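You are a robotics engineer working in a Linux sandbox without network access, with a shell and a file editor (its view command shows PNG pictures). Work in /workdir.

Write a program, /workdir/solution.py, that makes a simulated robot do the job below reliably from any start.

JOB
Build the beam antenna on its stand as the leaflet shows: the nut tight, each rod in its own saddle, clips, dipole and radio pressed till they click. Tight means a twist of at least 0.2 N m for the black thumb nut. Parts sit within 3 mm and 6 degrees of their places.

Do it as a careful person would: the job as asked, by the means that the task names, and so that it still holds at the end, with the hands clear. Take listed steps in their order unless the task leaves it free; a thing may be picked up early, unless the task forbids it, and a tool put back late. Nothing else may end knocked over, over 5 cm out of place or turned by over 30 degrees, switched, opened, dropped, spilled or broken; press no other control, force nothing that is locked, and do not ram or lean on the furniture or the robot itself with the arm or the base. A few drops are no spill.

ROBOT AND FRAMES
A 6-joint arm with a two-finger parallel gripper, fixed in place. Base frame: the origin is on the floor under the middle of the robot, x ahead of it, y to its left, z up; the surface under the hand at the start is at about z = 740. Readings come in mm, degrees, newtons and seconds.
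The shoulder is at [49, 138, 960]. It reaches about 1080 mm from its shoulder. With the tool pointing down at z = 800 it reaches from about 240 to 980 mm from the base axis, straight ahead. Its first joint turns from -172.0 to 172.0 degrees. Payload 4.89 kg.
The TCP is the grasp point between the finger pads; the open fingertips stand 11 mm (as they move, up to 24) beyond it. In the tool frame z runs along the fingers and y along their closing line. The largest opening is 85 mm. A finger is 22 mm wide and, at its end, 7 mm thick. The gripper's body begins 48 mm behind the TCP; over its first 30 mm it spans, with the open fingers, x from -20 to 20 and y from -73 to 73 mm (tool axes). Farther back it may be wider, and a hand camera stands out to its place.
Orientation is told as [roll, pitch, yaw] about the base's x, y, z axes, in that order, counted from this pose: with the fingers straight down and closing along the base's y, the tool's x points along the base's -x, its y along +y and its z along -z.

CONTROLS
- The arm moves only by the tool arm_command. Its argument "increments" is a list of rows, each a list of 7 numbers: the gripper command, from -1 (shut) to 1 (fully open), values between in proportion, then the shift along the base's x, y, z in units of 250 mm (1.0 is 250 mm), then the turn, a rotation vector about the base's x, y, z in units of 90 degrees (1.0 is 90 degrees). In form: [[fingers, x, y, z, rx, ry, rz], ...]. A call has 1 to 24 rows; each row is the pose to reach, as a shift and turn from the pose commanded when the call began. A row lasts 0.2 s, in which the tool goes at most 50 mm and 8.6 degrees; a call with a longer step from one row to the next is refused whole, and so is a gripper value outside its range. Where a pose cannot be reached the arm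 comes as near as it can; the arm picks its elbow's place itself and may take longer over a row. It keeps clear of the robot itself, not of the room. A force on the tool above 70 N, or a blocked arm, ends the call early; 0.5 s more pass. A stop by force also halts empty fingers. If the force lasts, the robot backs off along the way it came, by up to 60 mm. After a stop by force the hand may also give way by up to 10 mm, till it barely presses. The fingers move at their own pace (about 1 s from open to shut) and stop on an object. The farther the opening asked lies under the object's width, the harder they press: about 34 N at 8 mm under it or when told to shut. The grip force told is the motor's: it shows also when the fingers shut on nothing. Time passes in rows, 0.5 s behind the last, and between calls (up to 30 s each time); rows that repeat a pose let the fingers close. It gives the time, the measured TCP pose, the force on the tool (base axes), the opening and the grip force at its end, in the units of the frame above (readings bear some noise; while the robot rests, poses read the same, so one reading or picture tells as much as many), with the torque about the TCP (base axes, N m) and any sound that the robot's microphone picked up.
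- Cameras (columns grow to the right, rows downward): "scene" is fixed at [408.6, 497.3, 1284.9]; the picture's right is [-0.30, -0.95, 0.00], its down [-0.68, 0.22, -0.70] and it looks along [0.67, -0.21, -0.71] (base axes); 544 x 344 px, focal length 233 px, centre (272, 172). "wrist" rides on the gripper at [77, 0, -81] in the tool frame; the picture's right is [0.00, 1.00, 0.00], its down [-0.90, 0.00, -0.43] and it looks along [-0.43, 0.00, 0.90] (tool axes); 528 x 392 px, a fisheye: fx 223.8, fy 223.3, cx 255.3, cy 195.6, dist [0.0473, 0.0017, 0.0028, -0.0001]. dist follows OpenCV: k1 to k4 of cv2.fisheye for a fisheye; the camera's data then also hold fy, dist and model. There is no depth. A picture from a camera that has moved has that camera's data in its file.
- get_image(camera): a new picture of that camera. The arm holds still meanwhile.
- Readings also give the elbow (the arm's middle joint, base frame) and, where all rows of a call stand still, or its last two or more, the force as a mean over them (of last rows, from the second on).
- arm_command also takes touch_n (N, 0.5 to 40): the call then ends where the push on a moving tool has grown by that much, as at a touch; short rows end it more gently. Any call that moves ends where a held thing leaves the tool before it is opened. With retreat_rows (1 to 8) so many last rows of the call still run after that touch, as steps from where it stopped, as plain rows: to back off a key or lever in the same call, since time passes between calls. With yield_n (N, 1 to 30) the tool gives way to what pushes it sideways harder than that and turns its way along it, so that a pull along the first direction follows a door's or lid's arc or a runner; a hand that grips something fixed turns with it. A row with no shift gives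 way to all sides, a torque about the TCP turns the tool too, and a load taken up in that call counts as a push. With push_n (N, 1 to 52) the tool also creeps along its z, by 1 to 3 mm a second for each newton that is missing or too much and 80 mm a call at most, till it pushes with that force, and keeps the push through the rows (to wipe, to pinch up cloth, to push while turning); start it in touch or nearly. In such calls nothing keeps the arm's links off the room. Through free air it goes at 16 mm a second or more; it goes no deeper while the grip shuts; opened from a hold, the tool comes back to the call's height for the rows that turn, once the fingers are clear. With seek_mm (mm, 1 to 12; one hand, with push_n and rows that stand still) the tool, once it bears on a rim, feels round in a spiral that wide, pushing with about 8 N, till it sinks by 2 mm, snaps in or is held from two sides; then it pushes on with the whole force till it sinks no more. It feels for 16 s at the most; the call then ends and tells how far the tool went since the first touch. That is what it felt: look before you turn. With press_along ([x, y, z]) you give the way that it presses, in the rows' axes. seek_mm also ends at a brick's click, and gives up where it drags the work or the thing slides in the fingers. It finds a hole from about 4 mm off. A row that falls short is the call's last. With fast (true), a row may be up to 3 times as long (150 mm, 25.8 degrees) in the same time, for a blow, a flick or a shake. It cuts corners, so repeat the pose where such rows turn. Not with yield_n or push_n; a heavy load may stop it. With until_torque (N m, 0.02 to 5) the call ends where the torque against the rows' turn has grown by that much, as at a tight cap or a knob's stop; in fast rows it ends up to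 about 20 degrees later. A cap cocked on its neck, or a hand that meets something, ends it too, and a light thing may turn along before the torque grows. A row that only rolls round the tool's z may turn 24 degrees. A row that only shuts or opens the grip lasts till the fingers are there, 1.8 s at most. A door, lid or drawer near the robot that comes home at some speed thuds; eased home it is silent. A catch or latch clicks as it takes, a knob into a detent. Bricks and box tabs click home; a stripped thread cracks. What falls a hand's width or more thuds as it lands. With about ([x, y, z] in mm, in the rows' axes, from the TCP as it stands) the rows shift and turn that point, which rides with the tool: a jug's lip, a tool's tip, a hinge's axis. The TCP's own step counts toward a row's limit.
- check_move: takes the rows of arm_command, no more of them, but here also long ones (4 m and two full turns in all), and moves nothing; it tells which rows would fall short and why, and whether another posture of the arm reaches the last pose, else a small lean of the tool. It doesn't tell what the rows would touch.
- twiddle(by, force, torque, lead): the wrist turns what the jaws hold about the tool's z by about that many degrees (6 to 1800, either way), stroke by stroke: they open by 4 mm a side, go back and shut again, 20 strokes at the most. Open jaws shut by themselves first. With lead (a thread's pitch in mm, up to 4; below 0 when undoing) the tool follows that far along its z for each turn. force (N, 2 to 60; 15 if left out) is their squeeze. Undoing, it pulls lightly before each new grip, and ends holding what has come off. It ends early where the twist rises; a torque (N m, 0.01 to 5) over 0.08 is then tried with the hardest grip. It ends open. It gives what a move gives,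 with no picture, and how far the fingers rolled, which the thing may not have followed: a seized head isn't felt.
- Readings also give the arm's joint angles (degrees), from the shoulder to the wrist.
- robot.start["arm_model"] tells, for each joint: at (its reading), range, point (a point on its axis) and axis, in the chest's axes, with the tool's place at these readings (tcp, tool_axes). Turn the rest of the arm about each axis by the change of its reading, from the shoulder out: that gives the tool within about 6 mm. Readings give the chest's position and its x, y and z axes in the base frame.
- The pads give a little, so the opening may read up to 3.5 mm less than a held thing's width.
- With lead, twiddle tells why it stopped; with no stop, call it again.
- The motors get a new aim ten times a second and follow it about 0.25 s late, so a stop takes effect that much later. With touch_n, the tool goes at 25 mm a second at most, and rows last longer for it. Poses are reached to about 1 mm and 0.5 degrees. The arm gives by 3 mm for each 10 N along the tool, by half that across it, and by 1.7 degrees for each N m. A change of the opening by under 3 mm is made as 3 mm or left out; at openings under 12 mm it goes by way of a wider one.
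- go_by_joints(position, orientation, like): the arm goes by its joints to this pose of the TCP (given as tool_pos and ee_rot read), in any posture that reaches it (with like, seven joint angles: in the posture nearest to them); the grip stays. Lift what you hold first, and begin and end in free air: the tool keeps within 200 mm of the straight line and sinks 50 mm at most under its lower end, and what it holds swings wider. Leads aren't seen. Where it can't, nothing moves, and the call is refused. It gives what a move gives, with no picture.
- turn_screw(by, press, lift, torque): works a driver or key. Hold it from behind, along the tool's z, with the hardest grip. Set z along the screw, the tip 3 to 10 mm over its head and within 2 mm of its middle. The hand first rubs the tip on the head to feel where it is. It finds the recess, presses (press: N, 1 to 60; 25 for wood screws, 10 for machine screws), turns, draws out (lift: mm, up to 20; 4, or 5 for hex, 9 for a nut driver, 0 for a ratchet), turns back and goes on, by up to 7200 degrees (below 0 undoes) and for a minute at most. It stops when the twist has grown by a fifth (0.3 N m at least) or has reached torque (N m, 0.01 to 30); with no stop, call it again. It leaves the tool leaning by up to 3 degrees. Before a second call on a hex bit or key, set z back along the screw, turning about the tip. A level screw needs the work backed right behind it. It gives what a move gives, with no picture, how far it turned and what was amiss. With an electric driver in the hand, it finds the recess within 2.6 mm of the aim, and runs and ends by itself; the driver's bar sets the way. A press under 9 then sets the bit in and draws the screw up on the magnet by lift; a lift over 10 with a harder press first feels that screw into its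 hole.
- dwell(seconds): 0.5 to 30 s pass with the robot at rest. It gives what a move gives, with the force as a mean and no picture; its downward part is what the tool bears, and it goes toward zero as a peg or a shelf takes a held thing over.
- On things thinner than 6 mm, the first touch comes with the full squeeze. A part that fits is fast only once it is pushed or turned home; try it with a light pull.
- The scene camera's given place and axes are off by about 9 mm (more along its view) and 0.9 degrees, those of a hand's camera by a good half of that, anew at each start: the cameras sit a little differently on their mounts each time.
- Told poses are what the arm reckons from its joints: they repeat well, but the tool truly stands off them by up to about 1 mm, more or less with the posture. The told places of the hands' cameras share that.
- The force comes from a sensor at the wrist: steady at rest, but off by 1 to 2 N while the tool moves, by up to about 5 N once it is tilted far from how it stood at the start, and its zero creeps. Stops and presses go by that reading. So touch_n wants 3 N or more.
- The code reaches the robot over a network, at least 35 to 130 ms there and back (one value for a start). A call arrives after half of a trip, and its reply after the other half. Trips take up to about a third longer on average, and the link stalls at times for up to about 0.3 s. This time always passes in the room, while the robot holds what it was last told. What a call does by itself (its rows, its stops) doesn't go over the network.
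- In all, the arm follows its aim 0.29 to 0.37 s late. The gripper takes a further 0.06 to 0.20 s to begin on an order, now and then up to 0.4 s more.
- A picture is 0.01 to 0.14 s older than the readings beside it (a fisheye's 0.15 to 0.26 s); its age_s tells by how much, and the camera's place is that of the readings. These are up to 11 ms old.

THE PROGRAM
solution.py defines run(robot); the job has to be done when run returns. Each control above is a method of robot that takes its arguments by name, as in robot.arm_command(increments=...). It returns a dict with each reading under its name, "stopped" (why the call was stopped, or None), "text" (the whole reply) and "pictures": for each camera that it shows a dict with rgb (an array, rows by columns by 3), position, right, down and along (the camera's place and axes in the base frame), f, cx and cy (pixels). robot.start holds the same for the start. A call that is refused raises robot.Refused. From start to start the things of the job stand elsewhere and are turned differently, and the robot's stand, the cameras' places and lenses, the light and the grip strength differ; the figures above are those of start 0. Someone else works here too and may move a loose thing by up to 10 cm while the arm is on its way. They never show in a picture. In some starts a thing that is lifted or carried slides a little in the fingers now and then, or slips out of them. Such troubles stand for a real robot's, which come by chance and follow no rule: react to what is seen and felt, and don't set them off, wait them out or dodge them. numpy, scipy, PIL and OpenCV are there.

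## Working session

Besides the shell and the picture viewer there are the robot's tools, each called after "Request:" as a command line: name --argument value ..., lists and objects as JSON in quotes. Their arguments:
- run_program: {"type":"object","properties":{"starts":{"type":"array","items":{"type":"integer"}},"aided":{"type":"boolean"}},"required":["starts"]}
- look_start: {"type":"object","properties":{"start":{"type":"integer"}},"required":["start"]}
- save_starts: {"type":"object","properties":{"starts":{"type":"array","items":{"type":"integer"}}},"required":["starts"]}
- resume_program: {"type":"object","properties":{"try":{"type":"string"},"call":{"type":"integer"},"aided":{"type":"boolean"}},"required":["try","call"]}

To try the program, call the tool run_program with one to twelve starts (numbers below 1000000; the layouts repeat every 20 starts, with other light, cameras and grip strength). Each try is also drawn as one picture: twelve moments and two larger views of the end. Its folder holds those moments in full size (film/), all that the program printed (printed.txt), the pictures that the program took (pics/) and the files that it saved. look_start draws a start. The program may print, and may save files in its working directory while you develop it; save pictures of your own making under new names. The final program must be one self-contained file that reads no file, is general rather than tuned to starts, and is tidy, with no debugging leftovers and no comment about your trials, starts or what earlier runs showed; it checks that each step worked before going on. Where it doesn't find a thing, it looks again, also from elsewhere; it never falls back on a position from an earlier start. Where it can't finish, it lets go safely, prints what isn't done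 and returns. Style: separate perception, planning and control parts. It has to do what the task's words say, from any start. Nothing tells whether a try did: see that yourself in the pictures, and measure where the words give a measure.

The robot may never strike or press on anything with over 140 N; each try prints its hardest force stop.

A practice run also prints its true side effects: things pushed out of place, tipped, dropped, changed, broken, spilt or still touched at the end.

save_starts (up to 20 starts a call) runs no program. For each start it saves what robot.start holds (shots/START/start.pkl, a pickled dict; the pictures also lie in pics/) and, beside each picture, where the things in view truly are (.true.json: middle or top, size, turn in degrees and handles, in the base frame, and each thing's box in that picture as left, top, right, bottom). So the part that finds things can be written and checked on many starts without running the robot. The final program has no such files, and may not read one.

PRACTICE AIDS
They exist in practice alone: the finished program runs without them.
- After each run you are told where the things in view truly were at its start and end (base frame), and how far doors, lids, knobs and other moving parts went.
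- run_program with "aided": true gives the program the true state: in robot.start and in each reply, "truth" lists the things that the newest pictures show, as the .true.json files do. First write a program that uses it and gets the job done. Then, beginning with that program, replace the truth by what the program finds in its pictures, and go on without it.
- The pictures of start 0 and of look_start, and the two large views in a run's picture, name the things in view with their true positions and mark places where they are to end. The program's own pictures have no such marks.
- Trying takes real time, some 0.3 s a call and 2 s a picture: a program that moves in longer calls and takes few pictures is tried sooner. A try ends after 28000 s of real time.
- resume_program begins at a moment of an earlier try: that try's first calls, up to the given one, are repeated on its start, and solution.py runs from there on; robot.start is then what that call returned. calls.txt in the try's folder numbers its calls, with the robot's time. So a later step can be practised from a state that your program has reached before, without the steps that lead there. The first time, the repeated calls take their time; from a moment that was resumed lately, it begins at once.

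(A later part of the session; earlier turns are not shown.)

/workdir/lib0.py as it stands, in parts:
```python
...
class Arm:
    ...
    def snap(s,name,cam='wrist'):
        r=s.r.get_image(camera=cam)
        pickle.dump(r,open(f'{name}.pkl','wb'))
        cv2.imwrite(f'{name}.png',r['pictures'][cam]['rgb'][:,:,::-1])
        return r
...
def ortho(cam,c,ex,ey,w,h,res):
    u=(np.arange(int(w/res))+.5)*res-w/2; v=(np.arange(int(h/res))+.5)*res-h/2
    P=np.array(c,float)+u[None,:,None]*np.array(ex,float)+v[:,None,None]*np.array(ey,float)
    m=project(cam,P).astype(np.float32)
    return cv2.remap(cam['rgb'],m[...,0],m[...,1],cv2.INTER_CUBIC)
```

View /workdir/tmp/a.png

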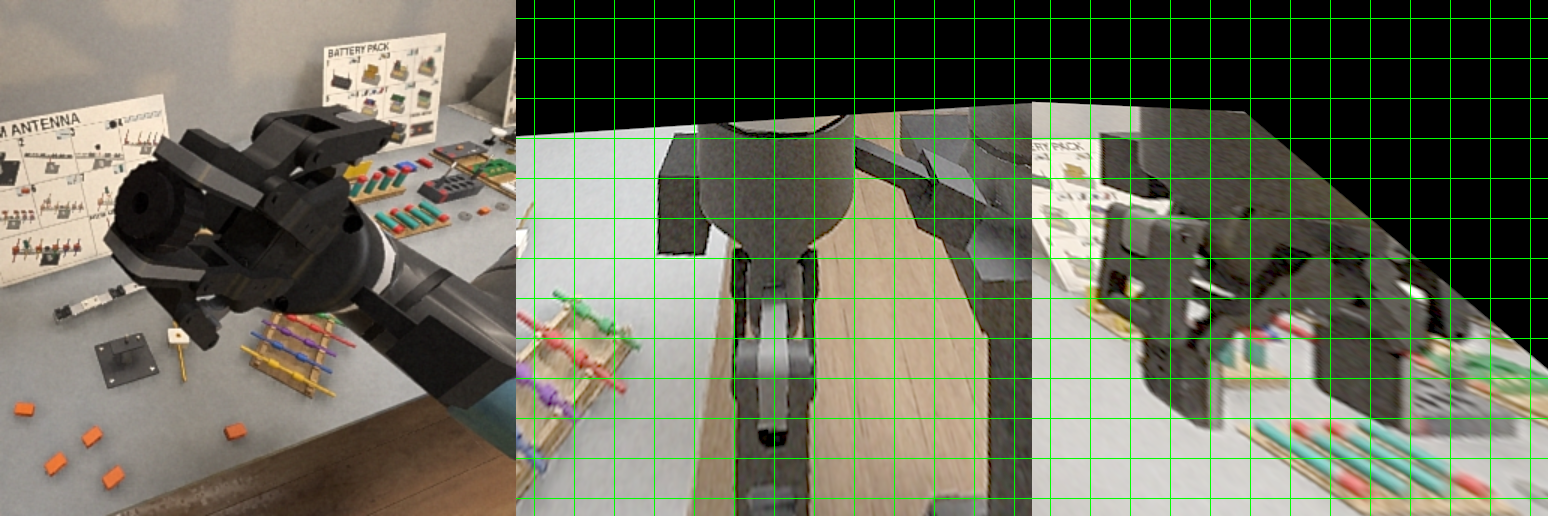

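Request:
run_program --starts '[0,1,2,3,4,5,6,7,8,9]' --aided true

```text
start 0: the program ran to its end; ended at 6 s after 5 calls; force stops 0; side effects: none; picture: runs/005_start0/film.png
truly, at the start (base frame, mm): antenna boom middle [811.0, 306.0, 755.0], turned -81.0 degrees; red antenna rod middle [634.0, 73.0, 759.0], turned -52.0 degrees; yellow antenna rod middle [568.0, 158.0, 759.0], turned -52.0 degrees; green antenna rod middle [656.0, 44.0, 759.0], turned -52.0 degrees; blue antenna rod middle [590.0, 130.0, 759.0], turned -52.0 degrees; purple antenna rod middle [612.0, 101.0, 759.0], turned -52.0 degrees; black thumb nut middle [591.0, 401.0, 747.0], turned -23.0 degrees; orange rod clip middle [636.0, 565.0, 747.0], turned -112.0 degrees; orange rod clip middle [568.0, 477.0, 747.0], turned -70.0 degrees; orange rod clip middle [549.0, 534.0, 747.0], turned -68.0 degrees; orange rod clip middle [511.0, 463.0, 747.0], turned -73.0 degrees; orange rod clip middle [513.0, 277.0, 747.0], turned -92.0 degrees; white dipole block middle [676.0, 293.0, 750.0], turned 73.0 degrees; teal link radio middle [923.0, 115.0, 773.0], turned -123.0 degrees; rod rest middle [612.0, 101.0, 750.0], turned -52.0 degrees
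truly, at the end (base frame, mm): antenna boom middle [811.0, 306.0, 755.0], turned -81.0 degrees; red antenna rod middle [634.0, 73.0, 759.0], turned -52.0 degrees; yellow antenna rod middle [568.0, 158.0, 759.0], turned -52.0 degrees; green antenna rod middle [656.0, 44.0, 759.0], turned -52.0 degrees; blue antenna rod middle [590.0, 130.0, 759.0], turned -52.0 degrees; purple antenna rod middle [612.0, 101.0, 759.0], turned -52.0 degrees; black thumb nut middle [591.0, 401.0, 747.0], turned -23.0 degrees; orange rod clip middle [636.0, 565.0, 747.0], turned -112.0 degrees; orange rod clip middle [568.0, 477.0, 747.0], turned -70.0 degrees; orange rod clip middle [549.0, 534.0, 747.0], turned -68.0 degrees; orange rod clip middle [511.0, 463.0, 747.0], turned -73.0 degrees; orange rod clip middle [513.0, 277.0, 747.0], turned -92.0 degrees; white dipole block middle [676.0, 293.0, 750.0], turned 73.0 degrees; teal link radio middle [923.0, 115.0, 773.0], turned -123.0 degrees; leaflet middle [1007.0, 379.0, 873.0], turned -85.0 degrees; rod rest middle [612.0, 101.0, 750.0], turned -52.0 degrees

start 1: the program ran to its end; ended at 7 s after 5 calls; force stops 0; side effects: none; picture: runs/005_start1/film.png
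truly, at the start (base frame, mm): antenna boom middle [765.0, 381.0, 755.0], turned -92.0 degrees; red antenna rod middle [654.0, 144.0, 759.0], turned -90.0 degrees; yellow antenna rod middle [653.0, 252.0, 759.0], turned -90.0 degrees; green antenna rod middle [654.0, 108.0, 759.0], turned -90.0 degrees; blue antenna rod middle [653.0, 216.0, 759.0], turned -90.0 degrees; purple antenna rod middle [654.0, 180.0, 759.0], turned -90.0 degrees; black thumb nut middle [550.0, 193.0, 747.0], turned 24.0 degrees; orange rod clip middle [596.0, 596.0, 747.0], turned -78.0 degrees; orange rod clip middle [558.0, 540.0, 747.0], turned -78.0 degrees; orange rod clip middle [540.0, 448.0, 747.0], turned -99.0 degrees; orange rod clip middle [498.0, 497.0, 747.0], turned -64.0 degrees; orange rod clip middle [560.0, 304.0, 747.0], turned -92.0 degrees; white dipole block middle [796.0, -4.0, 750.0], turned 86.0 degrees; teal link radio middle [807.0, 126.0, 773.0], turned -111.0 degrees; teal cell middle [755.0, -248.0, 755.0], turned -90.0 degrees; teal cell middle [755.0, -293.0, 755.0], turned -90.0 degrees
truly, at the end (base frame, mm): antenna boom middle [765.0, 381.0, 755.0], turned -92.0 degrees; red antenna rod middle [654.0, 144.0, 759.0], turned -90.0 degrees; yellow antenna rod middle [653.0, 252.0, 759.0], turned -90.0 degrees; green antenna rod middle [654.0, 108.0, 759.0], turned -90.0 degrees; blue antenna rod middle [653.0, 216.0, 759.0], turned -90.0 degrees; purple antenna rod middle [654.0, 180.0, 759.0], turned -90.0 degrees; black thumb nut middle [550.0, 193.0, 747.0], turned 24.0 degrees; orange rod clip middle [596.0, 596.0, 747.0], turned -78.0 degrees; orange rod clip middle [558.0, 540.0, 747.0], turned -78.0 degrees; orange rod clip middle [540.0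, 448.0, 747.0], turned -99.0 degrees; orange rod clip middle [498.0, 497.0, 747.0], turned -64.0 degrees; orange rod clip middle [560.0, 304.0, 747.0], turned -92.0 degrees; white dipole block middle [796.0, -4.0, 750.0], turned 86.0 degrees; teal link radio middle [807.0, 126.0, 773.0], turned -111.0 degrees; leaflet middle [980.0, 411.0, 873.0], turned -102.0 degrees; rod rest middle [654.0, 179.0, 750.0], turned -90.0 degrees

start 2: the program ran to its end; ended at 6 s after 5 calls; force stops 0; side effects: none; picture: runs/005_start2/film.png
truly, at the start (base frame, mm): antenna boom middle [843.0, 472.0, 755.0], turned -92.0 degrees; red antenna rod middle [596.0, 176.0, 759.0], turned -117.0 degrees; yellow antenna rod middle [644.0, 273.0, 759.0], turned -117.0 degrees; green antenna rod middle [579.0, 144.0, 759.0], turned -117.0 degrees; blue antenna rod middle [628.0, 241.0, 759.0], turned -117.0 degrees; purple antenna rod middle [612.0, 209.0, 759.0], turned -117.0 degrees; black thumb nut middle [722.0, 350.0, 747.0], turned 158.0 degrees; orange rod clip middle [580.0, 502.0, 747.0], turned -126.0 degrees; orange rod clip middle [561.0, 582.0, 747.0], turned -67.0 degrees; orange rod clip middle [536.0, 501.0, 747.0], turned -95.0 degrees; orange rod clip middle [518.0, 404.0, 747.0], turned -87.0 degrees; orange rod clip middle [576.0, 380.0, 747.0], turned -117.0 degrees; white dipole block middle [784.0, 344.0, 750.0], turned 175.0 degrees; teal link radio middle [766.0, 154.0, 773.0], turned -111.0 degrees; rod rest middle [612.0, 208.0, 750.0], turned -117.0 degrees; plug stand middle [766.0, 154.0, 748.0], turned -111.0 degrees
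truly, at the end (base frame, mm): antenna boom middle [843.0, 472.0, 755.0], turned -92.0 degrees; red antenna rod middle [596.0, 176.0, 759.0], turned -117.0 degrees; yellow antenna rod middle [644.0, 273.0, 759.0], turned -117.0 degrees; green antenna rod middle [579.0, 144.0, 759.0], turned -117.0 degrees; blue antenna rod middle [628.0, 241.0, 759.0], turned -117.0 degrees; purple antenna rod middle [612.0, 209.0, 759.0], turned -117.0 degrees; black thumb nut middle [722.0, 350.0, 747.0], turned 158.0 degrees; orange rod clip middle [580.0, 502.0, 747.0], turned -126.0 degrees; orange rod clip middle [561.0, 582.0, 747.0], turned -67.0 degrees; orange rod clip middle [536.0, 501.0, 747.0], turned -95.0 degrees; orange rod clip middle [518.0, 404.0, 747.0], turned -87.0 degrees; orange rod clip middle [576.0, 380.0, 747.0], turned -117.0 degrees; white dipole block middle [784.0, 344.0, 750.0], turned 175.0 degrees; teal link radio middle [766.0, 154.0, 773.0], turned -111.0 degrees; leaflet middle [1001.0, 405.0, 873.0], turned -94.0 degrees; rod rest middle [612.0, 208.0, 750.0], turned -117.0 degrees

start 3: the program ran to its end; ended at 7 s after 5 calls; force stops 0; side effects: none; picture: runs/005_start3/film.png
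truly, at the start (base frame, mm): antenna boom middle [727.0, 304.0, 755.0], turned -91.0 degrees; red antenna rod middle [609.0, -26.0, 759.0], turned -91.0 degrees; yellow antenna rod middle [610.0, 82.0, 759.0], turned -91.0 degrees; green antenna rod middle [609.0, -62.0, 759.0], turned -91.0 degrees; blue antenna rod middle [610.0, 46.0, 759.0], turned -91.0 degrees; purple antenna rod middle [610.0, 10.0, 759.0], turned -91.0 degrees; black thumb nut middle [662.0, -179.0, 747.0], turned -111.0 degrees; orange rod clip middle [536.0, 384.0, 747.0], turned -118.0 degrees; orange rod clip middle [475.0, 374.0, 747.0], turned -96.0 degrees; orange rod clip middle [565.0, 450.0, 747.0], turned -94.0 degrees; orange rod clip middle [521.0, 279.0, 747.0], turned -105.0 degrees; orange rod clip middle [538.0, 209.0, 747.0], turned -93.0 degrees; white dipole block middle [737.0, 16.0, 750.0], turned 174.0 degrees; teal link radio middle [835.0, -15.0, 773.0], turned -97.0 degrees; rod rest middle [610.0, 9.0, 750.0], turned -91.0 degrees
truly, at the end (base frame, mm): antenna boom middle [727.0, 304.0, 755.0], turned -91.0 degrees; red antenna rod middle [609.0, -26.0, 759.0], turned -91.0 degrees; yellow antenna rod middle [610.0, 82.0, 759.0], turned -91.0 degrees; green antenna rod middle [609.0, -62.0, 759.0], turned -91.0 degrees; blue antenna rod middle [610.0, 46.0, 759.0], turned -91.0 degrees; purple antenna rod middle [610.0, 10.0, 759.0], turned -91.0 degrees; black thumb nut middle [662.0, -179.0, 747.0], turned -111.0 degrees; orange rod clip middle [536.0, 384.0, 747.0], turned -118.0 degrees; orange rod clip middle [475.0, 374.0, 747.0], turned -96.0 degrees; orange rod clip middle [565.0, 450.0, 747.0], turned -94.0 degrees; orange rod clip middle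 [521.0, 279.0, 747.0], turned -105.0 degrees; orange rod clip middle [538.0, 209.0, 747.0], turned -93.0 degrees; white dipole block middle [737.0, 16.0, 750.0], turned 174.0 degrees; teal link radio middle [835.0, -15.0, 773.0], turned -97.0 degrees; leaflet middle [969.0, 252.0, 873.0], turned -100.0 degrees

start 4: the program ran to its end; ended at 8 s after 5 calls; force stops 0; side effects: none; picture: runs/005_start4/film.png
truly, at the start (base frame, mm): antenna boom middle [841.0, 379.0, 755.0], turned -102.0 degrees; red antenna rod middle [626.0, 173.0, 759.0], turned -116.0 degrees; yellow antenna rod middle [673.0, 270.0, 759.0], turned -116.0 degrees; green antenna rod middle [611.0, 141.0, 759.0], turned -116.0 degrees; blue antenna rod middle [657.0, 238.0, 759.0], turned -116.0 degrees; purple antenna rod middle [642.0, 206.0, 759.0], turned -116.0 degrees; black thumb nut middle [707.0, 468.0, 747.0], turned -39.0 degrees; orange rod clip middle [543.0, 535.0, 747.0], turned -66.0 degrees; orange rod clip middle [578.0, 376.0, 747.0], turned -99.0 degrees; orange rod clip middle [637.0, 470.0, 747.0], turned -85.0 degrees; orange rod clip middle [544.0, 439.0, 747.0], turned -106.0 degrees; orange rod clip middle [514.0, 328.0, 747.0], turned -92.0 degrees; white dipole block middle [774.0, 36.0, 750.0], turned 9.0 degrees; teal link radio middle [910.0, 91.0, 773.0], turned -84.0 degrees; rod rest middle [642.0, 205.0, 750.0], turned -116.0 degrees
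truly, at the end (base frame, mm): antenna boom middle [841.0, 379.0, 755.0], turned -102.0 degrees; red antenna rod middle [626.0, 173.0, 759.0], turned -116.0 degrees; yellow antenna rod middle [673.0, 270.0, 759.0], turned -116.0 degrees; green antenna rod middle [611.0, 141.0, 759.0], turned -116.0 degrees; blue antenna rod middle [657.0, 238.0, 759.0], turned -116.0 degrees; purple antenna rod middle [642.0, 206.0, 759.0], turned -116.0 degrees; black thumb nut middle [707.0, 468.0, 747.0], turned -39.0 degrees; orange rod clip middle [543.0, 535.0, 747.0], turned -66.0 degrees; orange rod clip middle [578.0, 376.0, 747.0], turned -99.0 degrees; orange rod clip middle [637.0, 470.0, 747.0], turned -85.0 degrees; orange rod clip middle [544.0, 439.0, 747.0], turned -106.0 degrees; orange rod clip middle [514.0, 328.0, 747.0], turned -92.0 degrees; white dipole block middle [774.0, 36.0, 750.0], turned 9.0 degrees; teal link radio middle [910.0, 91.0, 773.0], turned -84.0 degrees; rod rest middle [642.0, 205.0, 750.0], turned -116.0 degrees; leaflet middle [1044.0, 373.0, 873.0], turned -82.0 degrees

start 5: the program ran to its end; ended at 8 s after 5 calls; force stops 0; side effects: none; picture: runs/005_start5/film.png
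truly, at the start (base frame, mm): antenna boom middle [837.0, 397.0, 755.0], turned -90.0 degrees; red antenna rod middle [608.0, 58.0, 759.0], turned -116.0 degrees; yellow antenna rod middle [654.0, 156.0, 759.0], turned -116.0 degrees; green antenna rod middle [592.0, 26.0, 759.0], turned -116.0 degrees; blue antenna rod middle [639.0, 123.0, 759.0], turned -116.0 degrees; purple antenna rod middle [623.0, 91.0, 759.0], turned -116.0 degrees; black thumb nut middle [591.0, 388.0, 747.0], turned 119.0 degrees; orange rod clip middle [599.0, 529.0, 747.0], turned -79.0 degrees; orange rod clip middle [537.0, 516.0, 747.0], turned -67.0 degrees; orange rod clip middle [551.0, 459.0, 747.0], turned -114.0 degrees; orange rod clip middle [595.0, 329.0, 747.0], turned -102.0 degrees; orange rod clip middle [583.0, 265.0, 747.0], turned -123.0 degrees; white dipole block middle [719.0, 321.0, 750.0], turned -25.0 degrees; teal link radio middle [858.0, 59.0, 773.0], turned -108.0 degrees
truly, at the end (base frame, mm): antenna boom middle [837.0, 397.0, 755.0], turned -90.0 degrees; red antenna rod middle [608.0, 58.0, 759.0], turned -116.0 degrees; yellow antenna rod middle [654.0, 156.0, 759.0], turned -116.0 degrees; green antenna rod middle [592.0, 26.0, 759.0], turned -116.0 degrees; blue antenna rod middle [639.0, 123.0, 759.0], turned -116.0 degrees; purple antenna rod middle [623.0, 91.0, 759.0], turned -116.0 degrees; black thumb nut middle [591.0, 388.0, 747.0], turned 119.0 degrees; orange rod clip middle [599.0, 529.0, 747.0], turned -79.0 degrees; orange rod clip middle [537.0, 516.0, 747.0], turned -67.0 degrees; orange rod clip middle [551.0, 459.0, 747.0], turned -114.0 degrees; orange rod clip middle [595.0, 329.0, 747.0], turned -102.0 degrees; orange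 rod clip middle [583.0, 265.0, 747.0], turned -123.0 degrees; white dipole block middle [719.0, 321.0, 750.0], turned -25.0 degrees; teal link radio middle [858.0, 59.0, 773.0], turned -108.0 degrees; leaflet middle [1041.0, 352.0, 873.0], turned -77.0 degrees

start 6: the program ran to its end; ended at 7 s after 5 calls; force stops 0; side effects: none; picture: runs/005_start6/film.png
truly, at the start (base frame, mm): antenna boom middle [804.0, 423.0, 755.0], turned -98.0 degrees; red antenna rod middle [669.0, 39.0, 759.0], turned -90.0 degrees; yellow antenna rod middle [668.0, 147.0, 759.0], turned -90.0 degrees; green antenna rod middle [669.0, 3.0, 759.0], turned -90.0 degrees; blue antenna rod middle [668.0, 111.0, 759.0], turned -90.0 degrees; purple antenna rod middle [668.0, 75.0, 759.0], turned -90.0 degrees; black thumb nut middle [884.0, -38.0, 747.0], turned -37.0 degrees; orange rod clip middle [654.0, 424.0, 747.0], turned -92.0 degrees; orange rod clip middle [675.0, 494.0, 747.0], turned -72.0 degrees; orange rod clip middle [641.0, 549.0, 747.0], turned -75.0 degrees; orange rod clip middle [651.0, 308.0, 747.0], turned -113.0 degrees; orange rod clip middle [672.0, 197.0, 747.0], turned -110.0 degrees; white dipole block middle [821.0, 76.0, 750.0], turned -8.0 degrees; teal link radio middle [893.0, 126.0, 773.0], turned -93.0 degrees
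truly, at the end (base frame, mm): antenna boom middle [804.0, 423.0, 755.0], turned -98.0 degrees; red antenna rod middle [669.0, 39.0, 759.0], turned -90.0 degrees; yellow antenna rod middle [668.0, 147.0, 759.0], turned -90.0 degrees; green antenna rod middle [669.0, 3.0, 759.0], turned -90.0 degrees; blue antenna rod middle [668.0, 111.0, 759.0], turned -90.0 degrees; purple antenna rod middle [668.0, 75.0, 759.0], turned -90.0 degrees; black thumb nut middle [884.0, -38.0, 747.0], turned -37.0 degrees; orange rod clip middle [654.0, 424.0, 747.0], turned -92.0 degrees; orange rod clip middle [675.0, 494.0, 747.0], turned -72.0 degrees; orange rod clip middle [641.0, 549.0, 747.0], turned -75.0 degrees; orange rod clip middle [651.0, 308.0, 747.0], turned -113.0 degrees; orange rod clip middle [672.0, 197.0, 747.0], turned -110.0 degrees; white dipole block middle [821.0, 76.0, 750.0], turned -8.0 degrees; teal link radio middle [893.0, 126.0, 773.0], turned -93.0 degrees; leaflet middle [1090.0, 331.0, 873.0], turned -107.0 degrees; plug stand middle [893.0, 126.0, 748.0], turned -93.0 degrees

start 7: the program ran to its end; ended at 7 s after 5 calls; force stops 0; side effects: none; picture: runs/005_start7/film.png
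truly, at the start (base frame, mm): antenna boom middle [867.0, 368.0, 755.0], turned -91.0 degrees; red antenna rod middle [697.0, -16.0, 759.0], turned -108.0 degrees; yellow antenna rod middle [730.0, 87.0, 759.0], turned -108.0 degrees; green antenna rod middle [687.0, -51.0, 759.0], turned -108.0 degrees; blue antenna rod middle [719.0, 52.0, 759.0], turned -108.0 degrees; purple antenna rod middle [708.0, 18.0, 759.0], turned -108.0 degrees; black thumb nut middle [747.0, 154.0, 747.0], turned -15.0 degrees; orange rod clip middle [579.0, 367.0, 747.0], turned -105.0 degrees; orange rod clip middle [594.0, 477.0, 747.0], turned -53.0 degrees; orange rod clip middle [601.0, 426.0, 747.0], turned -93.0 degrees; orange rod clip middle [543.0, 437.0, 747.0], turned -65.0 degrees; orange rod clip middle [592.0, 317.0, 747.0], turned -71.0 degrees; white dipole block middle [667.0, 232.0, 750.0], turned 111.0 degrees; teal link radio middle [831.0, 0.0, 773.0], turned -56.0 degrees
truly, at the end (base frame, mm): antenna boom middle [867.0, 368.0, 755.0], turned -91.0 degrees; red antenna rod middle [697.0, -16.0, 759.0], turned -108.0 degrees; yellow antenna rod middle [730.0, 87.0, 759.0], turned -108.0 degrees; green antenna rod middle [687.0, -51.0, 759.0], turned -108.0 degrees; blue antenna rod middle [719.0, 52.0, 759.0], turned -108.0 degrees; purple antenna rod middle [708.0, 18.0, 759.0], turned -108.0 degrees; black thumb nut middle [747.0, 154.0, 747.0], turned -15.0 degrees; orange rod clip middle [579.0, 367.0, 747.0], turned -105.0 degrees; orange rod clip middle [594.0, 477.0, 747.0], turned -53.0 degrees; orange rod clip middle [601.0, 426.0, 747.0], turned -93.0 degrees; orange rod clip middle [543.0, 437.0, 747.0], turned -65.0 degrees; orange rod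 clip middle [592.0, 317.0, 747.0], turned -71.0 degrees; white dipole block middle [667.0, 232.0, 750.0], turned 111.0 degrees; teal link radio middle [831.0, 0.0, 773.0], turned -56.0 degrees; leaflet middle [1025.0, 280.0, 873.0], turned -85.0 degrees

start 8: the program ran to its end; ended at 6 s after 5 calls; force stops 0; side effects: none; picture: runs/005_start8/film.png
truly, at the start (base frame, mm): antenna boom middle [763.0, 412.0, 755.0], turned -91.0 degrees; red antenna rod middle [639.0, 209.0, 759.0], turned -98.0 degrees; yellow antenna rod middle [654.0, 316.0, 759.0], turned -98.0 degrees; green antenna rod middle [634.0, 173.0, 759.0], turned -98.0 degrees; blue antenna rod middle [649.0, 280.0, 759.0], turned -98.0 degrees; purple antenna rod middle [644.0, 245.0, 759.0], turned -98.0 degrees; black thumb nut middle [605.0, 6.0, 747.0], turned 74.0 degrees; orange rod clip middle [536.0, 546.0, 747.0], turned -112.0 degrees; orange rod clip middle [583.0, 570.0, 747.0], turned -71.0 degrees; orange rod clip middle [525.0, 440.0, 747.0], turned -77.0 degrees; orange rod clip middle [480.0, 495.0, 747.0], turned -68.0 degrees; orange rod clip middle [537.0, 287.0, 747.0], turned -128.0 degrees; white dipole block middle [666.0, 56.0, 750.0], turned -7.0 degrees; teal link radio middle [784.0, 171.0, 773.0], turned -103.0 degrees; plug stand middle [784.0, 171.0, 748.0], turned -103.0 degrees; rod rest middle [644.0, 244.0, 750.0], turned -98.0 degrees
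truly, at the end (base frame, mm): antenna boom middle [763.0, 412.0, 755.0], turned -91.0 degrees; red antenna rod middle [639.0, 209.0, 759.0], turned -98.0 degrees; yellow antenna rod middle [654.0, 316.0, 759.0], turned -98.0 degrees; green antenna rod middle [634.0, 173.0, 759.0], turned -98.0 degrees; blue antenna rod middle [649.0, 280.0, 759.0], turned -98.0 degrees; purple antenna rod middle [644.0, 245.0, 759.0], turned -98.0 degrees; black thumb nut middle [605.0, 6.0, 747.0], turned 74.0 degrees; orange rod clip middle [536.0, 546.0, 747.0], turned -112.0 degrees; orange rod clip middle [583.0, 570.0, 747.0], turned -71.0 degrees; orange rod clip middle [525.0, 440.0, 747.0], turned -77.0 degrees; orange rod clip middle [480.0, 495.0, 747.0], turned -68.0 degrees; orange rod clip middle [537.0, 287.0, 747.0], turned -128.0 degrees; white dipole block middle [666.0, 56.0, 750.0], turned -7.0 degrees; teal link radio middle [784.0, 171.0, 773.0], turned -103.0 degrees; leaflet middle [955.0, 383.0, 873.0], turned -98.0 degrees; rod rest middle [644.0, 244.0, 750.0], turned -98.0 degrees

start 9: the program ran to its end; ended at 8 s after 5 calls; force stops 0; side effects: none; picture: runs/005_start9/film.png
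truly, at the start (base frame, mm): antenna boom middle [876.0, 433.0, 755.0], turned -82.0 degrees; red antenna rod middle [717.0, 181.0, 759.0], turned -79.0 degrees; yellow antenna rod middle [696.0, 287.0, 759.0], turned -79.0 degrees; green antenna rod middle [724.0, 145.0, 759.0], turned -79.0 degrees; blue antenna rod middle [703.0, 251.0, 759.0], turned -79.0 degrees; purple antenna rod middle [710.0, 216.0, 759.0], turned -79.0 degrees; black thumb nut middle [779.0, 349.0, 747.0], turned -157.0 degrees; orange rod clip middle [708.0, 551.0, 747.0], turned -96.0 degrees; orange rod clip middle [649.0, 543.0, 747.0], turned -94.0 degrees; orange rod clip middle [696.0, 368.0, 747.0], turned -107.0 degrees; orange rod clip middle [617.0, 479.0, 747.0], turned -92.0 degrees; orange rod clip middle [657.0, 393.0, 747.0], turned -94.0 degrees; white dipole block middle [801.0, 13.0, 750.0], turned 151.0 degrees; teal link radio middle [919.0, 90.0, 773.0], turned -79.0 degrees
truly, at the end (base frame, mm): antenna boom middle [876.0, 433.0, 755.0], turned -82.0 degrees; red antenna rod middle [717.0, 181.0, 759.0], turned -79.0 degrees; yellow antenna rod middle [696.0, 287.0, 759.0], turned -79.0 degrees; green antenna rod middle [724.0, 145.0, 759.0], turned -79.0 degrees; blue antenna rod middle [703.0, 251.0, 759.0], turned -79.0 degrees; purple antenna rod middle [710.0, 216.0, 759.0], turned -79.0 degrees; black thumb nut middle [779.0, 349.0, 747.0], turned -157.0 degrees; orange rod clip middle [708.0, 551.0, 747.0], turned -96.0 degrees; orange rod clip middle [649.0, 543.0, 747.0], turned -94.0 degrees; orange rod clip middle [696.0, 368.0, 747.0], turned -107.0 degrees; orange rod clip middle [617.0, 479.0, 747.0], turned -92.0 degrees; orange rod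 clip middle [657.0, 393.0, 747.0], turned -94.0 degrees; white dipole block middle [801.0, 13.0, 750.0], turned 151.0 degrees; teal link radio middle [919.0, 90.0, 773.0], turned -79.0 degrees; rod rest middle [710.0, 216.0, 750.0], turned -79.0 degrees
```

Request:
run_program --starts '[10,11,12,13,14,15,16,17,18,19]' --aided true

```text
start 10: the program ran to its end; ended at 7 s after 5 calls; force stops 0; side effects: none; picture: runs/006_start10/film.png
truly, at the start (base frame, mm): antenna boom middle [927.0, 332.0, 755.0], turned -90.0 degrees; red antenna rod middle [736.0, -9.0, 759.0], turned -66.0 degrees; yellow antenna rod middle [691.0, 90.0, 759.0], turned -66.0 degrees; green antenna rod middle [751.0, -42.0, 759.0], turned -66.0 degrees; blue antenna rod middle [706.0, 57.0, 759.0], turned -66.0 degrees; purple antenna rod middle [721.0, 24.0, 759.0], turned -66.0 degrees; black thumb nut middle [774.0, 206.0, 747.0], turned -103.0 degrees; orange rod clip middle [738.0, 464.0, 747.0], turned -61.0 degrees; orange rod clip middle [674.0, 491.0, 747.0], turned -62.0 degrees; orange rod clip middle [696.0, 415.0, 747.0], turned -54.0 degrees; orange rod clip middle [670.0, 314.0, 747.0], turned -117.0 degrees; orange rod clip middle [648.0, 254.0, 747.0], turned -91.0 degrees; white dipole block middle [850.0, 304.0, 750.0], turned -15.0 degrees; teal link radio middle [851.0, -25.0, 773.0], turned -86.0 degrees
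truly, at the end (base frame, mm): antenna boom middle [927.0, 332.0, 755.0], turned -90.0 degrees; red antenna rod middle [736.0, -9.0, 759.0], turned -66.0 degrees; yellow antenna rod middle [691.0, 90.0, 759.0], turned -66.0 degrees; green antenna rod middle [751.0, -42.0, 759.0], turned -66.0 degrees; blue antenna rod middle [706.0, 57.0, 759.0], turned -66.0 degrees; purple antenna rod middle [721.0, 24.0, 759.0], turned -66.0 degrees; black thumb nut middle [774.0, 206.0, 747.0], turned -103.0 degrees; orange rod clip middle [738.0, 464.0, 747.0], turned -61.0 degrees; orange rod clip middle [674.0, 491.0, 747.0], turned -62.0 degrees; orange rod clip middle [696.0, 415.0, 747.0], turned -54.0 degrees; orange rod clip middle [670.0, 314.0, 747.0], turned -117.0 degrees; orange rod clip middle [648.0, 254.0, 747.0], turned -91.0 degrees; white dipole block middle [850.0, 304.0, 750.0], turned -15.0 degrees; teal link radio middle [851.0, -25.0, 773.0], turned -86.0 degrees

start 11: the program ran to its end; ended at 6 s after 5 calls; force stops 0; side effects: none; picture: runs/006_start11/film.png
truly, at the start (base frame, mm): antenna boom middle [769.0, 245.0, 755.0], turned -84.0 degrees; red antenna rod middle [604.0, -11.0, 759.0], turned -57.0 degrees; yellow antenna rod middle [546.0, 79.0, 759.0], turned -57.0 degrees; green antenna rod middle [624.0, -42.0, 759.0], turned -57.0 degrees; blue antenna rod middle [565.0, 49.0, 759.0], turned -57.0 degrees; purple antenna rod middle [585.0, 19.0, 759.0], turned -57.0 degrees; black thumb nut middle [696.0, 221.0, 747.0], turned -67.0 degrees; orange rod clip middle [645.0, 470.0, 747.0], turned -56.0 degrees; orange rod clip middle [600.0, 497.0, 747.0], turned -106.0 degrees; orange rod clip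 middle [608.0, 413.0, 747.0], turned -108.0 degrees; orange rod clip middle [611.0, 246.0, 747.0], turned -103.0 degrees; orange rod clip middle [582.0, 298.0, 747.0], turned -55.0 degrees; white dipole block middle [874.0, -8.0, 750.0], turned -91.0 degrees; teal link radio middle [863.0, 79.0, 773.0], turned -106.0 degrees; rod rest middle [585.0, 18.0, 750.0], turned -57.0 degrees
truly, at the end (base frame, mm): antenna boom middle [769.0, 245.0, 755.0], turned -84.0 degrees; red antenna rod middle [604.0, -11.0, 759.0], turned -57.0 degrees; yellow antenna rod middle [546.0, 79.0, 759.0], turned -57.0 degrees; green antenna rod middle [624.0, -42.0, 759.0], turned -57.0 degrees; blue antenna rod middle [565.0, 49.0, 759.0], turned -57.0 degrees; purple antenna rod middle [585.0, 19.0, 759.0], turned -57.0 degrees; black thumb nut middle [696.0, 221.0, 747.0], turned -67.0 degrees; orange rod clip middle [645.0, 470.0, 747.0], turned -56.0 degrees; orange rod clip middle [600.0, 497.0, 747.0], turned -106.0 degrees; orange rod clip middle [608.0, 413.0, 747.0], turned -108.0 degrees; orange rod clip middle [611.0, 246.0, 747.0], turned -103.0 degrees; orange rod clip middle [582.0, 298.0, 747.0], turned -55.0 degrees; white dipole block middle [874.0, -8.0, 750.0], turned -91.0 degrees; teal link radio middle [863.0, 79.0, 773.0], turned -106.0 degrees; leaflet middle [1032.0, 255.0, 873.0], turned -98.0 degrees

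start 12: the program ran to its end; ended at 7 s after 5 calls; force stops 0; side effects: none; picture: runs/006_start12/film.png
truly, at the start (base frame, mm): antenna boom middle [762.0, 367.0, 755.0], turned -98.0 degrees; red antenna rod middle [657.0, 17.0, 759.0], turned -82.0 degrees; yellow antenna rod middle [642.0, 124.0, 759.0], turned -82.0 degrees; green antenna rod middle [663.0, -18.0, 759.0], turned -82.0 degrees; blue antenna rod middle [647.0, 88.0, 759.0], turned -82.0 degrees; purple antenna rod middle [652.0, 53.0, 759.0], turned -82.0 degrees; black thumb nut middle [687.0, 222.0, 747.0], turned 53.0 degrees; orange rod clip middle [546.0, 487.0, 747.0], turned -61.0 degrees; orange rod clip middle [590.0, 385.0, 747.0], turned -121.0 degrees; orange rod clip middle [645.0, 454.0, 747.0], turned -104.0 degrees; orange rod clip middle [569.0, 321.0, 747.0], turned -79.0 degrees; orange rod clip middle [577.0, 210.0, 747.0], turned -100.0 degrees; white dipole block middle [872.0, -67.0, 750.0], turned -98.0 degrees; teal link radio middle [881.0, 51.0, 773.0], turned -83.0 degrees; rod rest middle [652.0, 52.0, 750.0], turned -82.0 degrees
truly, at the end (base frame, mm): antenna boom middle [762.0, 367.0, 755.0], turned -98.0 degrees; red antenna rod middle [657.0, 17.0, 759.0], turned -82.0 degrees; yellow antenna rod middle [642.0, 124.0, 759.0], turned -82.0 degrees; green antenna rod middle [663.0, -18.0, 759.0], turned -82.0 degrees; blue antenna rod middle [647.0, 88.0, 759.0], turned -82.0 degrees; purple antenna rod middle [652.0, 53.0, 759.0], turned -82.0 degrees; black thumb nut middle [687.0, 222.0, 747.0], turned 53.0 degrees; orange rod clip middle [546.0, 487.0, 747.0], turned -61.0 degrees; orange rod clip middle [590.0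, 385.0, 747.0], turned -121.0 degrees; orange rod clip middle [645.0, 454.0, 747.0], turned -104.0 degrees; orange rod clip middle [569.0, 321.0, 747.0], turned -79.0 degrees; orange rod clip middle [577.0, 210.0, 747.0], turned -100.0 degrees; white dipole block middle [872.0, -67.0, 750.0], turned -98.0 degrees; teal link radio middle [881.0, 51.0, 773.0], turned -83.0 degrees; leaflet middle [1003.0, 331.0, 873.0], turned -92.0 degrees

start 13: the program ran to its end; ended at 8 s after 5 calls; force stops 0; side effects: none; picture: runs/006_start13/film.png
truly, at the start (base frame, mm): antenna boom middle [747.0, 351.0, 755.0], turned -88.0 degrees; red antenna rod middle [602.0, 21.0, 759.0], turned -69.0 degrees; yellow antenna rod middle [564.0, 122.0, 759.0], turned -69.0 degrees; green antenna rod middle [615.0, -13.0, 759.0], turned -69.0 degrees; blue antenna rod middle [577.0, 88.0, 759.0], turned -69.0 degrees; purple antenna rod middle [590.0, 54.0, 759.0], turned -69.0 degrees; black thumb nut middle [562.0, 489.0, 747.0], turned -130.0 degrees; orange rod clip middle [529.0, 555.0, 747.0], turned -66.0 degrees; orange rod clip middle [479.0, 547.0, 747.0], turned -63.0 degrees; orange rod clip middle [531.0, 327.0, 747.0], turned -63.0 degrees; orange rod clip middle [538.0, 244.0, 747.0], turned -84.0 degrees; orange rod clip middle [514.0, 418.0, 747.0], turned -100.0 degrees; white dipole block middle [727.0, 75.0, 750.0], turned -3.0 degrees; teal link radio middle [803.0, 49.0, 773.0], turned -97.0 degrees
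truly, at the end (base frame, mm): antenna boom middle [747.0, 351.0, 755.0], turned -88.0 degrees; red antenna rod middle [602.0, 21.0, 759.0], turned -69.0 degrees; yellow antenna rod middle [564.0, 122.0, 759.0], turned -69.0 degrees; green antenna rod middle [615.0, -13.0, 759.0], turned -69.0 degrees; blue antenna rod middle [577.0, 88.0, 759.0], turned -69.0 degrees; purple antenna rod middle [590.0, 54.0, 759.0], turned -69.0 degrees; black thumb nut middle [562.0, 489.0, 747.0], turned -130.0 degrees; orange rod clip middle [529.0, 555.0, 747.0], turned -66.0 degrees; orange rod clip middle [479.0, 547.0, 747.0], turned -63.0 degrees; orange rod clip middle [531.0, 327.0, 747.0], turned -63.0 degrees; orange rod clip middle [538.0, 244.0, 747.0], turned -84.0 degrees; orange rod clip middle [514.0, 418.0, 747.0], turned -100.0 degrees; white dipole block middle [727.0, 75.0, 750.0], turned -3.0 degrees; teal link radio middle [803.0, 49.0, 773.0], turned -97.0 degrees; leaflet middle [930.0, 341.0, 873.0], turned -90.0 degrees

start 14: the program ran to its end; ended at 7 s after 5 calls; force stops 0; side effects: none; picture: runs/006_start14/film.png
truly, at the start (base frame, mm): antenna boom middle [866.0, 389.0, 755.0], turned -81.0 degrees; red antenna rod middle [691.0, 190.0, 759.0], turned -100.0 degrees; yellow antenna rod middle [710.0, 296.0, 759.0], turned -100.0 degrees; green antenna rod middle [685.0, 155.0, 759.0], turned -100.0 degrees; blue antenna rod middle [704.0, 261.0, 759.0], turned -100.0 degrees; purple antenna rod middle [698.0, 225.0, 759.0], turned -100.0 degrees; black thumb nut middle [670.0, 567.0, 747.0], turned 91.0 degrees; orange rod clip middle [573.0, 627.0, 747.0], turned -94.0 degrees; orange rod clip middle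 [623.0, 468.0, 747.0], turned -72.0 degrees; orange rod clip middle [642.0, 414.0, 747.0], turned -81.0 degrees; orange rod clip middle [579.0, 483.0, 747.0], turned -74.0 degrees; orange rod clip middle [622.0, 364.0, 747.0], turned -74.0 degrees; white dipole block middle [949.0, 29.0, 750.0], turned 159.0 degrees; teal link radio middle [842.0, 112.0, 773.0], turned -57.0 degrees
truly, at the end (base frame, mm): antenna boom middle [866.0, 389.0, 755.0], turned -81.0 degrees; red antenna rod middle [691.0, 190.0, 759.0], turned -100.0 degrees; yellow antenna rod middle [710.0, 296.0, 759.0], turned -100.0 degrees; green antenna rod middle [685.0, 155.0, 759.0], turned -100.0 degrees; blue antenna rod middle [704.0, 261.0, 759.0], turned -100.0 degrees; purple antenna rod middle [698.0, 225.0, 759.0], turned -100.0 degrees; black thumb nut middle [670.0, 567.0, 747.0], turned 91.0 degrees; orange rod clip middle [573.0, 627.0, 747.0], turned -94.0 degrees; orange rod clip middle [623.0, 468.0, 747.0], turned -72.0 degrees; orange rod clip middle [642.0, 414.0, 747.0], turned -81.0 degrees; orange rod clip middle [579.0, 483.0, 747.0], turned -74.0 degrees; orange rod clip middle [622.0, 364.0, 747.0], turned -74.0 degrees; white dipole block middle [949.0, 29.0, 750.0], turned 159.0 degrees; teal link radio middle [842.0, 112.0, 773.0], turned -57.0 degrees; rod rest middle [697.0, 225.0, 750.0], turned -100.0 degrees; leaflet middle [1088.0, 435.0, 873.0], turned -88.0 degrees

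start 15: the program ran to its end; ended at 8 s after 5 calls; force stops 0; side effects: none; picture: runs/006_start15/film.png
truly, at the start (base frame, mm): antenna boom middle [774.0, 266.0, 755.0], turned -93.0 degrees; red antenna rod middle [597.0, 44.0, 759.0], turned -76.0 degrees; yellow antenna rod middle [572.0, 149.0, 759.0], turned -76.0 degrees; green antenna rod middle [606.0, 9.0, 759.0], turned -76.0 degrees; blue antenna rod middle [580.0, 114.0, 759.0], turned -76.0 degrees; purple antenna rod middle [589.0, 79.0, 759.0], turned -76.0 degrees; black thumb nut middle [650.0, -58.0, 747.0], turned -176.0 degrees; orange rod clip middle [642.0, 430.0, 747.0], turned -68.0 degrees; orange rod clip middle [566.0, 497.0, 747.0], turned -58.0 degrees; orange rod clip middle [567.0, 449.0, 747.0], turned -87.0 degrees; orange rod clip middle [603.0, 279.0, 747.0], turned -64.0 degrees; orange rod clip middle [550.0, 278.0, 747.0], turned -71.0 degrees; white dipole block middle [837.0, -68.0, 750.0], turned 5.0 degrees; teal link radio middle [725.0, 33.0, 773.0], turned -121.0 degrees
truly, at the end (base frame, mm): antenna boom middle [774.0, 266.0, 755.0], turned -93.0 degrees; red antenna rod middle [597.0, 44.0, 759.0], turned -76.0 degrees; yellow antenna rod middle [572.0, 149.0, 759.0], turned -76.0 degrees; green antenna rod middle [606.0, 9.0, 759.0], turned -76.0 degrees; blue antenna rod middle [580.0, 114.0, 759.0], turned -76.0 degrees; purple antenna rod middle [589.0, 79.0, 759.0], turned -76.0 degrees; black thumb nut middle [650.0, -58.0, 747.0], turned -176.0 degrees; orange rod clip middle [642.0, 430.0, 747.0], turned -68.0 degrees; orange rod clip middle [566.0, 497.0, 747.0], turned -58.0 degrees; orange rod clip middle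 [567.0, 449.0, 747.0], turned -87.0 degrees; orange rod clip middle [603.0, 279.0, 747.0], turned -64.0 degrees; orange rod clip middle [550.0, 278.0, 747.0], turned -71.0 degrees; white dipole block middle [837.0, -68.0, 750.0], turned 5.0 degrees; teal link radio middle [725.0, 33.0, 773.0], turned -121.0 degrees; leaflet middle [967.0, 302.0, 873.0], turned -91.0 degrees

start 16: the program ran to its end; ended at 6 s after 5 calls; force stops 0; side effects: none; picture: runs/006_start16/film.png
truly, at the start (base frame, mm): antenna boom middle [871.0, 401.0, 755.0], turned -77.0 degrees; red antenna rod middle [709.0, 22.0, 759.0], turned -72.0 degrees; yellow antenna rod middle [676.0, 125.0, 759.0], turned -72.0 degrees; green antenna rod middle [720.0, -12.0, 759.0], turned -72.0 degrees; blue antenna rod middle [687.0, 91.0, 759.0], turned -72.0 degrees; purple antenna rod middle [698.0, 57.0, 759.0], turned -72.0 degrees; black thumb nut middle [773.0, 295.0, 747.0], turned -57.0 degrees; orange rod clip middle [660.0, 498.0, 747.0], turned -128.0 degrees; orange rod clip middle [599.0, 543.0, 747.0], turned -115.0 degrees; orange rod clip middle [654.0, 297.0, 747.0], turned -54.0 degrees; orange rod clip middle [626.0, 355.0, 747.0], turned -61.0 degrees; orange rod clip middle [578.0, 425.0, 747.0], turned -52.0 degrees; white dipole block middle [890.0, -8.0, 750.0], turned 45.0 degrees; teal link radio middle [862.0, 129.0, 773.0], turned -108.0 degrees; rod rest middle [698.0, 56.0, 750.0], turned -72.0 degrees
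truly, at the end (base frame, mm): antenna boom middle [871.0, 401.0, 755.0], turned -77.0 degrees; red antenna rod middle [709.0, 22.0, 759.0], turned -72.0 degrees; yellow antenna rod middle [676.0, 125.0, 759.0], turned -72.0 degrees; green antenna rod middle [720.0, -12.0, 759.0], turned -72.0 degrees; blue antenna rod middle [687.0, 91.0, 759.0], turned -72.0 degrees; purple antenna rod middle [698.0, 57.0, 759.0], turned -72.0 degrees; black thumb nut middle [773.0, 295.0, 747.0], turned -57.0 degrees; orange rod clip middle [660.0, 498.0, 747.0], turned -128.0 degrees; orange rod clip middle [599.0, 543.0, 747.0], turned -115.0 degrees; orange rod clip middle [654.0, 297.0, 747.0], turned -54.0 degrees; orange rod clip middle [626.0, 355.0, 747.0], turned -61.0 degrees; orange rod clip middle [578.0, 425.0, 747.0], turned -52.0 degrees; white dipole block middle [890.0, -8.0, 750.0], turned 45.0 degrees; teal link radio middle [862.0, 129.0, 773.0], turned -108.0 degrees; leaflet middle [1069.0, 366.0, 873.0], turned -86.0 degrees; plug stand middle [862.0, 129.0, 748.0], turned -108.0 degrees

start 17: the program ran to its end; ended at 6 s after 5 calls; force stops 0; side effects: none; picture: runs/006_start17/film.png
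truly, at the start (base frame, mm): antenna boom middle [812.0, 295.0, 755.0], turned -77.0 degrees; red antenna rod middle [592.0, -74.0, 759.0], turned -109.0 degrees; yellow antenna rod middle [627.0, 28.0, 759.0], turned -109.0 degrees; green antenna rod middle [581.0, -108.0, 759.0], turned -109.0 degrees; blue antenna rod middle [616.0, -6.0, 759.0], turned -109.0 degrees; purple antenna rod middle [604.0, -40.0, 759.0], turned -109.0 degrees; black thumb nut middle [582.0, 194.0, 747.0], turned 92.0 degrees; orange rod clip middle [631.0, 463.0, 747.0], turned -77.0 degrees; orange rod clip middle [656.0, 383.0, 747.0], turned -115.0 degrees; orange rod clip middle [592.0, 248.0, 747.0], turned -64.0 degrees; orange rod clip middle [518.0, 255.0, 747.0], turned -76.0 degrees; orange rod clip middle [557.0, 125.0, 747.0], turned -113.0 degrees; white dipole block middle [777.0, -27.0, 750.0], turned -3.0 degrees; teal link radio middle [854.0, -17.0, 773.0], turned -117.0 degrees; rod rest middle [604.0, -41.0, 750.0], turned -109.0 degrees
truly, at the end (base frame, mm): antenna boom middle [812.0, 295.0, 755.0], turned -77.0 degrees; red antenna rod middle [592.0, -74.0, 759.0], turned -109.0 degrees; yellow antenna rod middle [627.0, 28.0, 759.0], turned -109.0 degrees; green antenna rod middle [581.0, -108.0, 759.0], turned -109.0 degrees; blue antenna rod middle [616.0, -6.0, 759.0], turned -109.0 degrees; purple antenna rod middle [604.0, -40.0, 759.0], turned -109.0 degrees; black thumb nut middle [582.0, 194.0, 747.0], turned 92.0 degrees; orange rod clip middle [631.0, 463.0, 747.0], turned -77.0 degrees; orange rod clip middle [656.0, 383.0, 747.0], turned -115.0 degrees; orange rod clip middle [592.0, 248.0, 747.0], turned -64.0 degrees; orange rod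 clip middle [518.0, 255.0, 747.0], turned -76.0 degrees; orange rod clip middle [557.0, 125.0, 747.0], turned -113.0 degrees; white dipole block middle [777.0, -27.0, 750.0], turned -3.0 degrees; teal link radio middle [854.0, -17.0, 773.0], turned -117.0 degrees; leaflet middle [1015.0, 250.0, 873.0], turned -98.0 degrees

start 18: the program ran to its end; ended at 7 s after 5 calls; force stops 0; side effects: none; picture: runs/006_start18/film.png
truly, at the start (base frame, mm): antenna boom middle [673.0, 371.0, 755.0], turned -97.0 degrees; red antenna rod middle [500.0, -24.0, 759.0], turned -95.0 degrees; yellow antenna rod middle [509.0, 83.0, 759.0], turned -95.0 degrees; green antenna rod middle [497.0, -60.0, 759.0], turned -95.0 degrees; blue antenna rod middle [506.0, 48.0, 759.0], turned -95.0 degrees; purple antenna rod middle [503.0, 12.0, 759.0], turned -95.0 degrees; black thumb nut middle [516.0, 232.0, 747.0], turned -142.0 degrees; orange rod clip middle [565.0, 505.0, 747.0], turned -78.0 degrees; orange rod clip middle [456.0, 521.0, 747.0], turned -90.0 degrees; orange rod clip middle [436.0, 413.0, 747.0], turned -56.0 degrees; orange rod clip middle [482.0, 346.0, 747.0], turned -63.0 degrees; orange rod clip middle [454.0, 276.0, 747.0], turned -56.0 degrees; white dipole block middle [648.0, 12.0, 750.0], turned 15.0 degrees; teal link radio middle [730.0, 98.0, 773.0], turned -89.0 degrees; rod rest middle [503.0, 11.0, 750.0], turned -95.0 degrees
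truly, at the end (base frame, mm): antenna boom middle [673.0, 371.0, 755.0], turned -97.0 degrees; red antenna rod middle [500.0, -24.0, 759.0], turned -95.0 degrees; yellow antenna rod middle [509.0, 83.0, 759.0], turned -95.0 degrees; green antenna rod middle [497.0, -60.0, 759.0], turned -95.0 degrees; blue antenna rod middle [506.0, 48.0, 759.0], turned -95.0 degrees; purple antenna rod middle [503.0, 12.0, 759.0], turned -95.0 degrees; black thumb nut middle [516.0, 232.0, 747.0], turned -142.0 degrees; orange rod clip middle [565.0, 505.0, 747.0], turned -78.0 degrees; orange rod clip middle [456.0, 521.0, 747.0], turned -90.0 degrees; orange rod clip middle [436.0, 413.0, 747.0], turned -56.0 degrees; orange rod clip middle [482.0, 346.0, 747.0], turned -63.0 degrees; orange rod clip middle [454.0, 276.0, 747.0], turned -56.0 degrees; white dipole block middle [648.0, 12.0, 750.0], turned 15.0 degrees; teal link radio middle [730.0, 98.0, 773.0], turned -89.0 degrees; leaflet middle [910.0, 285.0, 873.0], turned -86.0 degrees; plug stand middle [730.0, 98.0, 748.0], turned -89.0 degrees

start 19: the program ran to its end; ended at 8 s after 5 calls; force stops 0; side effects: none; picture: runs/006_start19/film.png
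truly, at the start (base frame, mm): antenna boom middle [834.0, 465.0, 755.0], turned -99.0 degrees; red antenna rod middle [600.0, 109.0, 759.0], turned -110.0 degrees; yellow antenna rod middle [638.0, 211.0, 759.0], turned -110.0 degrees; green antenna rod middle [588.0, 76.0, 759.0], turned -110.0 degrees; blue antenna rod middle [625.0, 177.0, 759.0], turned -110.0 degrees; purple antenna rod middle [613.0, 143.0, 759.0], turned -110.0 degrees; black thumb nut middle [721.0, 521.0, 747.0], turned -34.0 degrees; orange rod clip middle [581.0, 583.0, 747.0], turned -68.0 degrees; orange rod clip middle [519.0, 570.0, 747.0], turned -57.0 degrees; orange rod clip middle [582.0, 439.0, 747.0], turned -68.0 degrees; orange rod clip middle [571.0, 531.0, 747.0], turned -72.0 degrees; orange rod clip middle [524.0, 376.0, 747.0], turned -81.0 degrees; white dipole block middle [754.0, 355.0, 750.0], turned -4.0 degrees; teal link radio middle [798.0, 107.0, 773.0], turned -64.0 degrees; rod rest middle [612.0, 143.0, 750.0], turned -110.0 degrees
truly, at the end (base frame, mm): antenna boom middle [834.0, 465.0, 755.0], turned -99.0 degrees; red antenna rod middle [600.0, 109.0, 759.0], turned -110.0 degrees; yellow antenna rod middle [638.0, 211.0, 759.0], turned -110.0 degrees; green antenna rod middle [588.0, 76.0, 759.0], turned -110.0 degrees; blue antenna rod middle [625.0, 177.0, 759.0], turned -110.0 degrees; purple antenna rod middle [613.0, 143.0, 759.0], turned -110.0 degrees; black thumb nut middle [721.0, 521.0, 747.0], turned -34.0 degrees; orange rod clip middle [581.0, 583.0, 747.0], turned -68.0 degrees; orange rod clip middle [519.0, 570.0, 747.0], turned -57.0 degrees; orange rod clip middle [582.0, 439.0, 747.0], turned -68.0 degrees; orange rod clip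 middle [571.0, 531.0, 747.0], turned -72.0 degrees; orange rod clip middle [524.0, 376.0, 747.0], turned -81.0 degrees; white dipole block middle [754.0, 355.0, 750.0], turned -4.0 degrees; teal link radio middle [798.0, 107.0, 773.0], turned -64.0 degrees; leaflet middle [1019.0, 368.0, 873.0], turned -96.0 degrees; rod rest middle [612.0, 143.0, 750.0], turned -110.0 degrees
```

```bash
cd /workdir
python3 - <<'E'
import pickle,numpy as np,cv2,glob
from lib0 import *
ims=[]
for s in range(20):
    D=f'runs/00{5 if s<10 else 6}_start{s}/'
    o=[]
    for k in (0,1):
        c=pickle.load(open(D+f'sv{k}.pkl','rb'))[1]['pictures']['wrist']
        o.append(ortho(c,[740,250,745],[0,-1,0],[-1,0,0],960,680,2.5))
    im=np.hstack([o[1][:,:192],o[0][:,192:]])[:,:,::-1].copy()
    cv2.putText(im,str(s),(5,25),0,0.9,(0,255,255),2); ims.append(im)
cv2.imwrite('tmp/a.png',np.vstack([np.hstack(ims[i:i+4]) for i in range(0,20,4)]))
E
```

```text
(no output)
```

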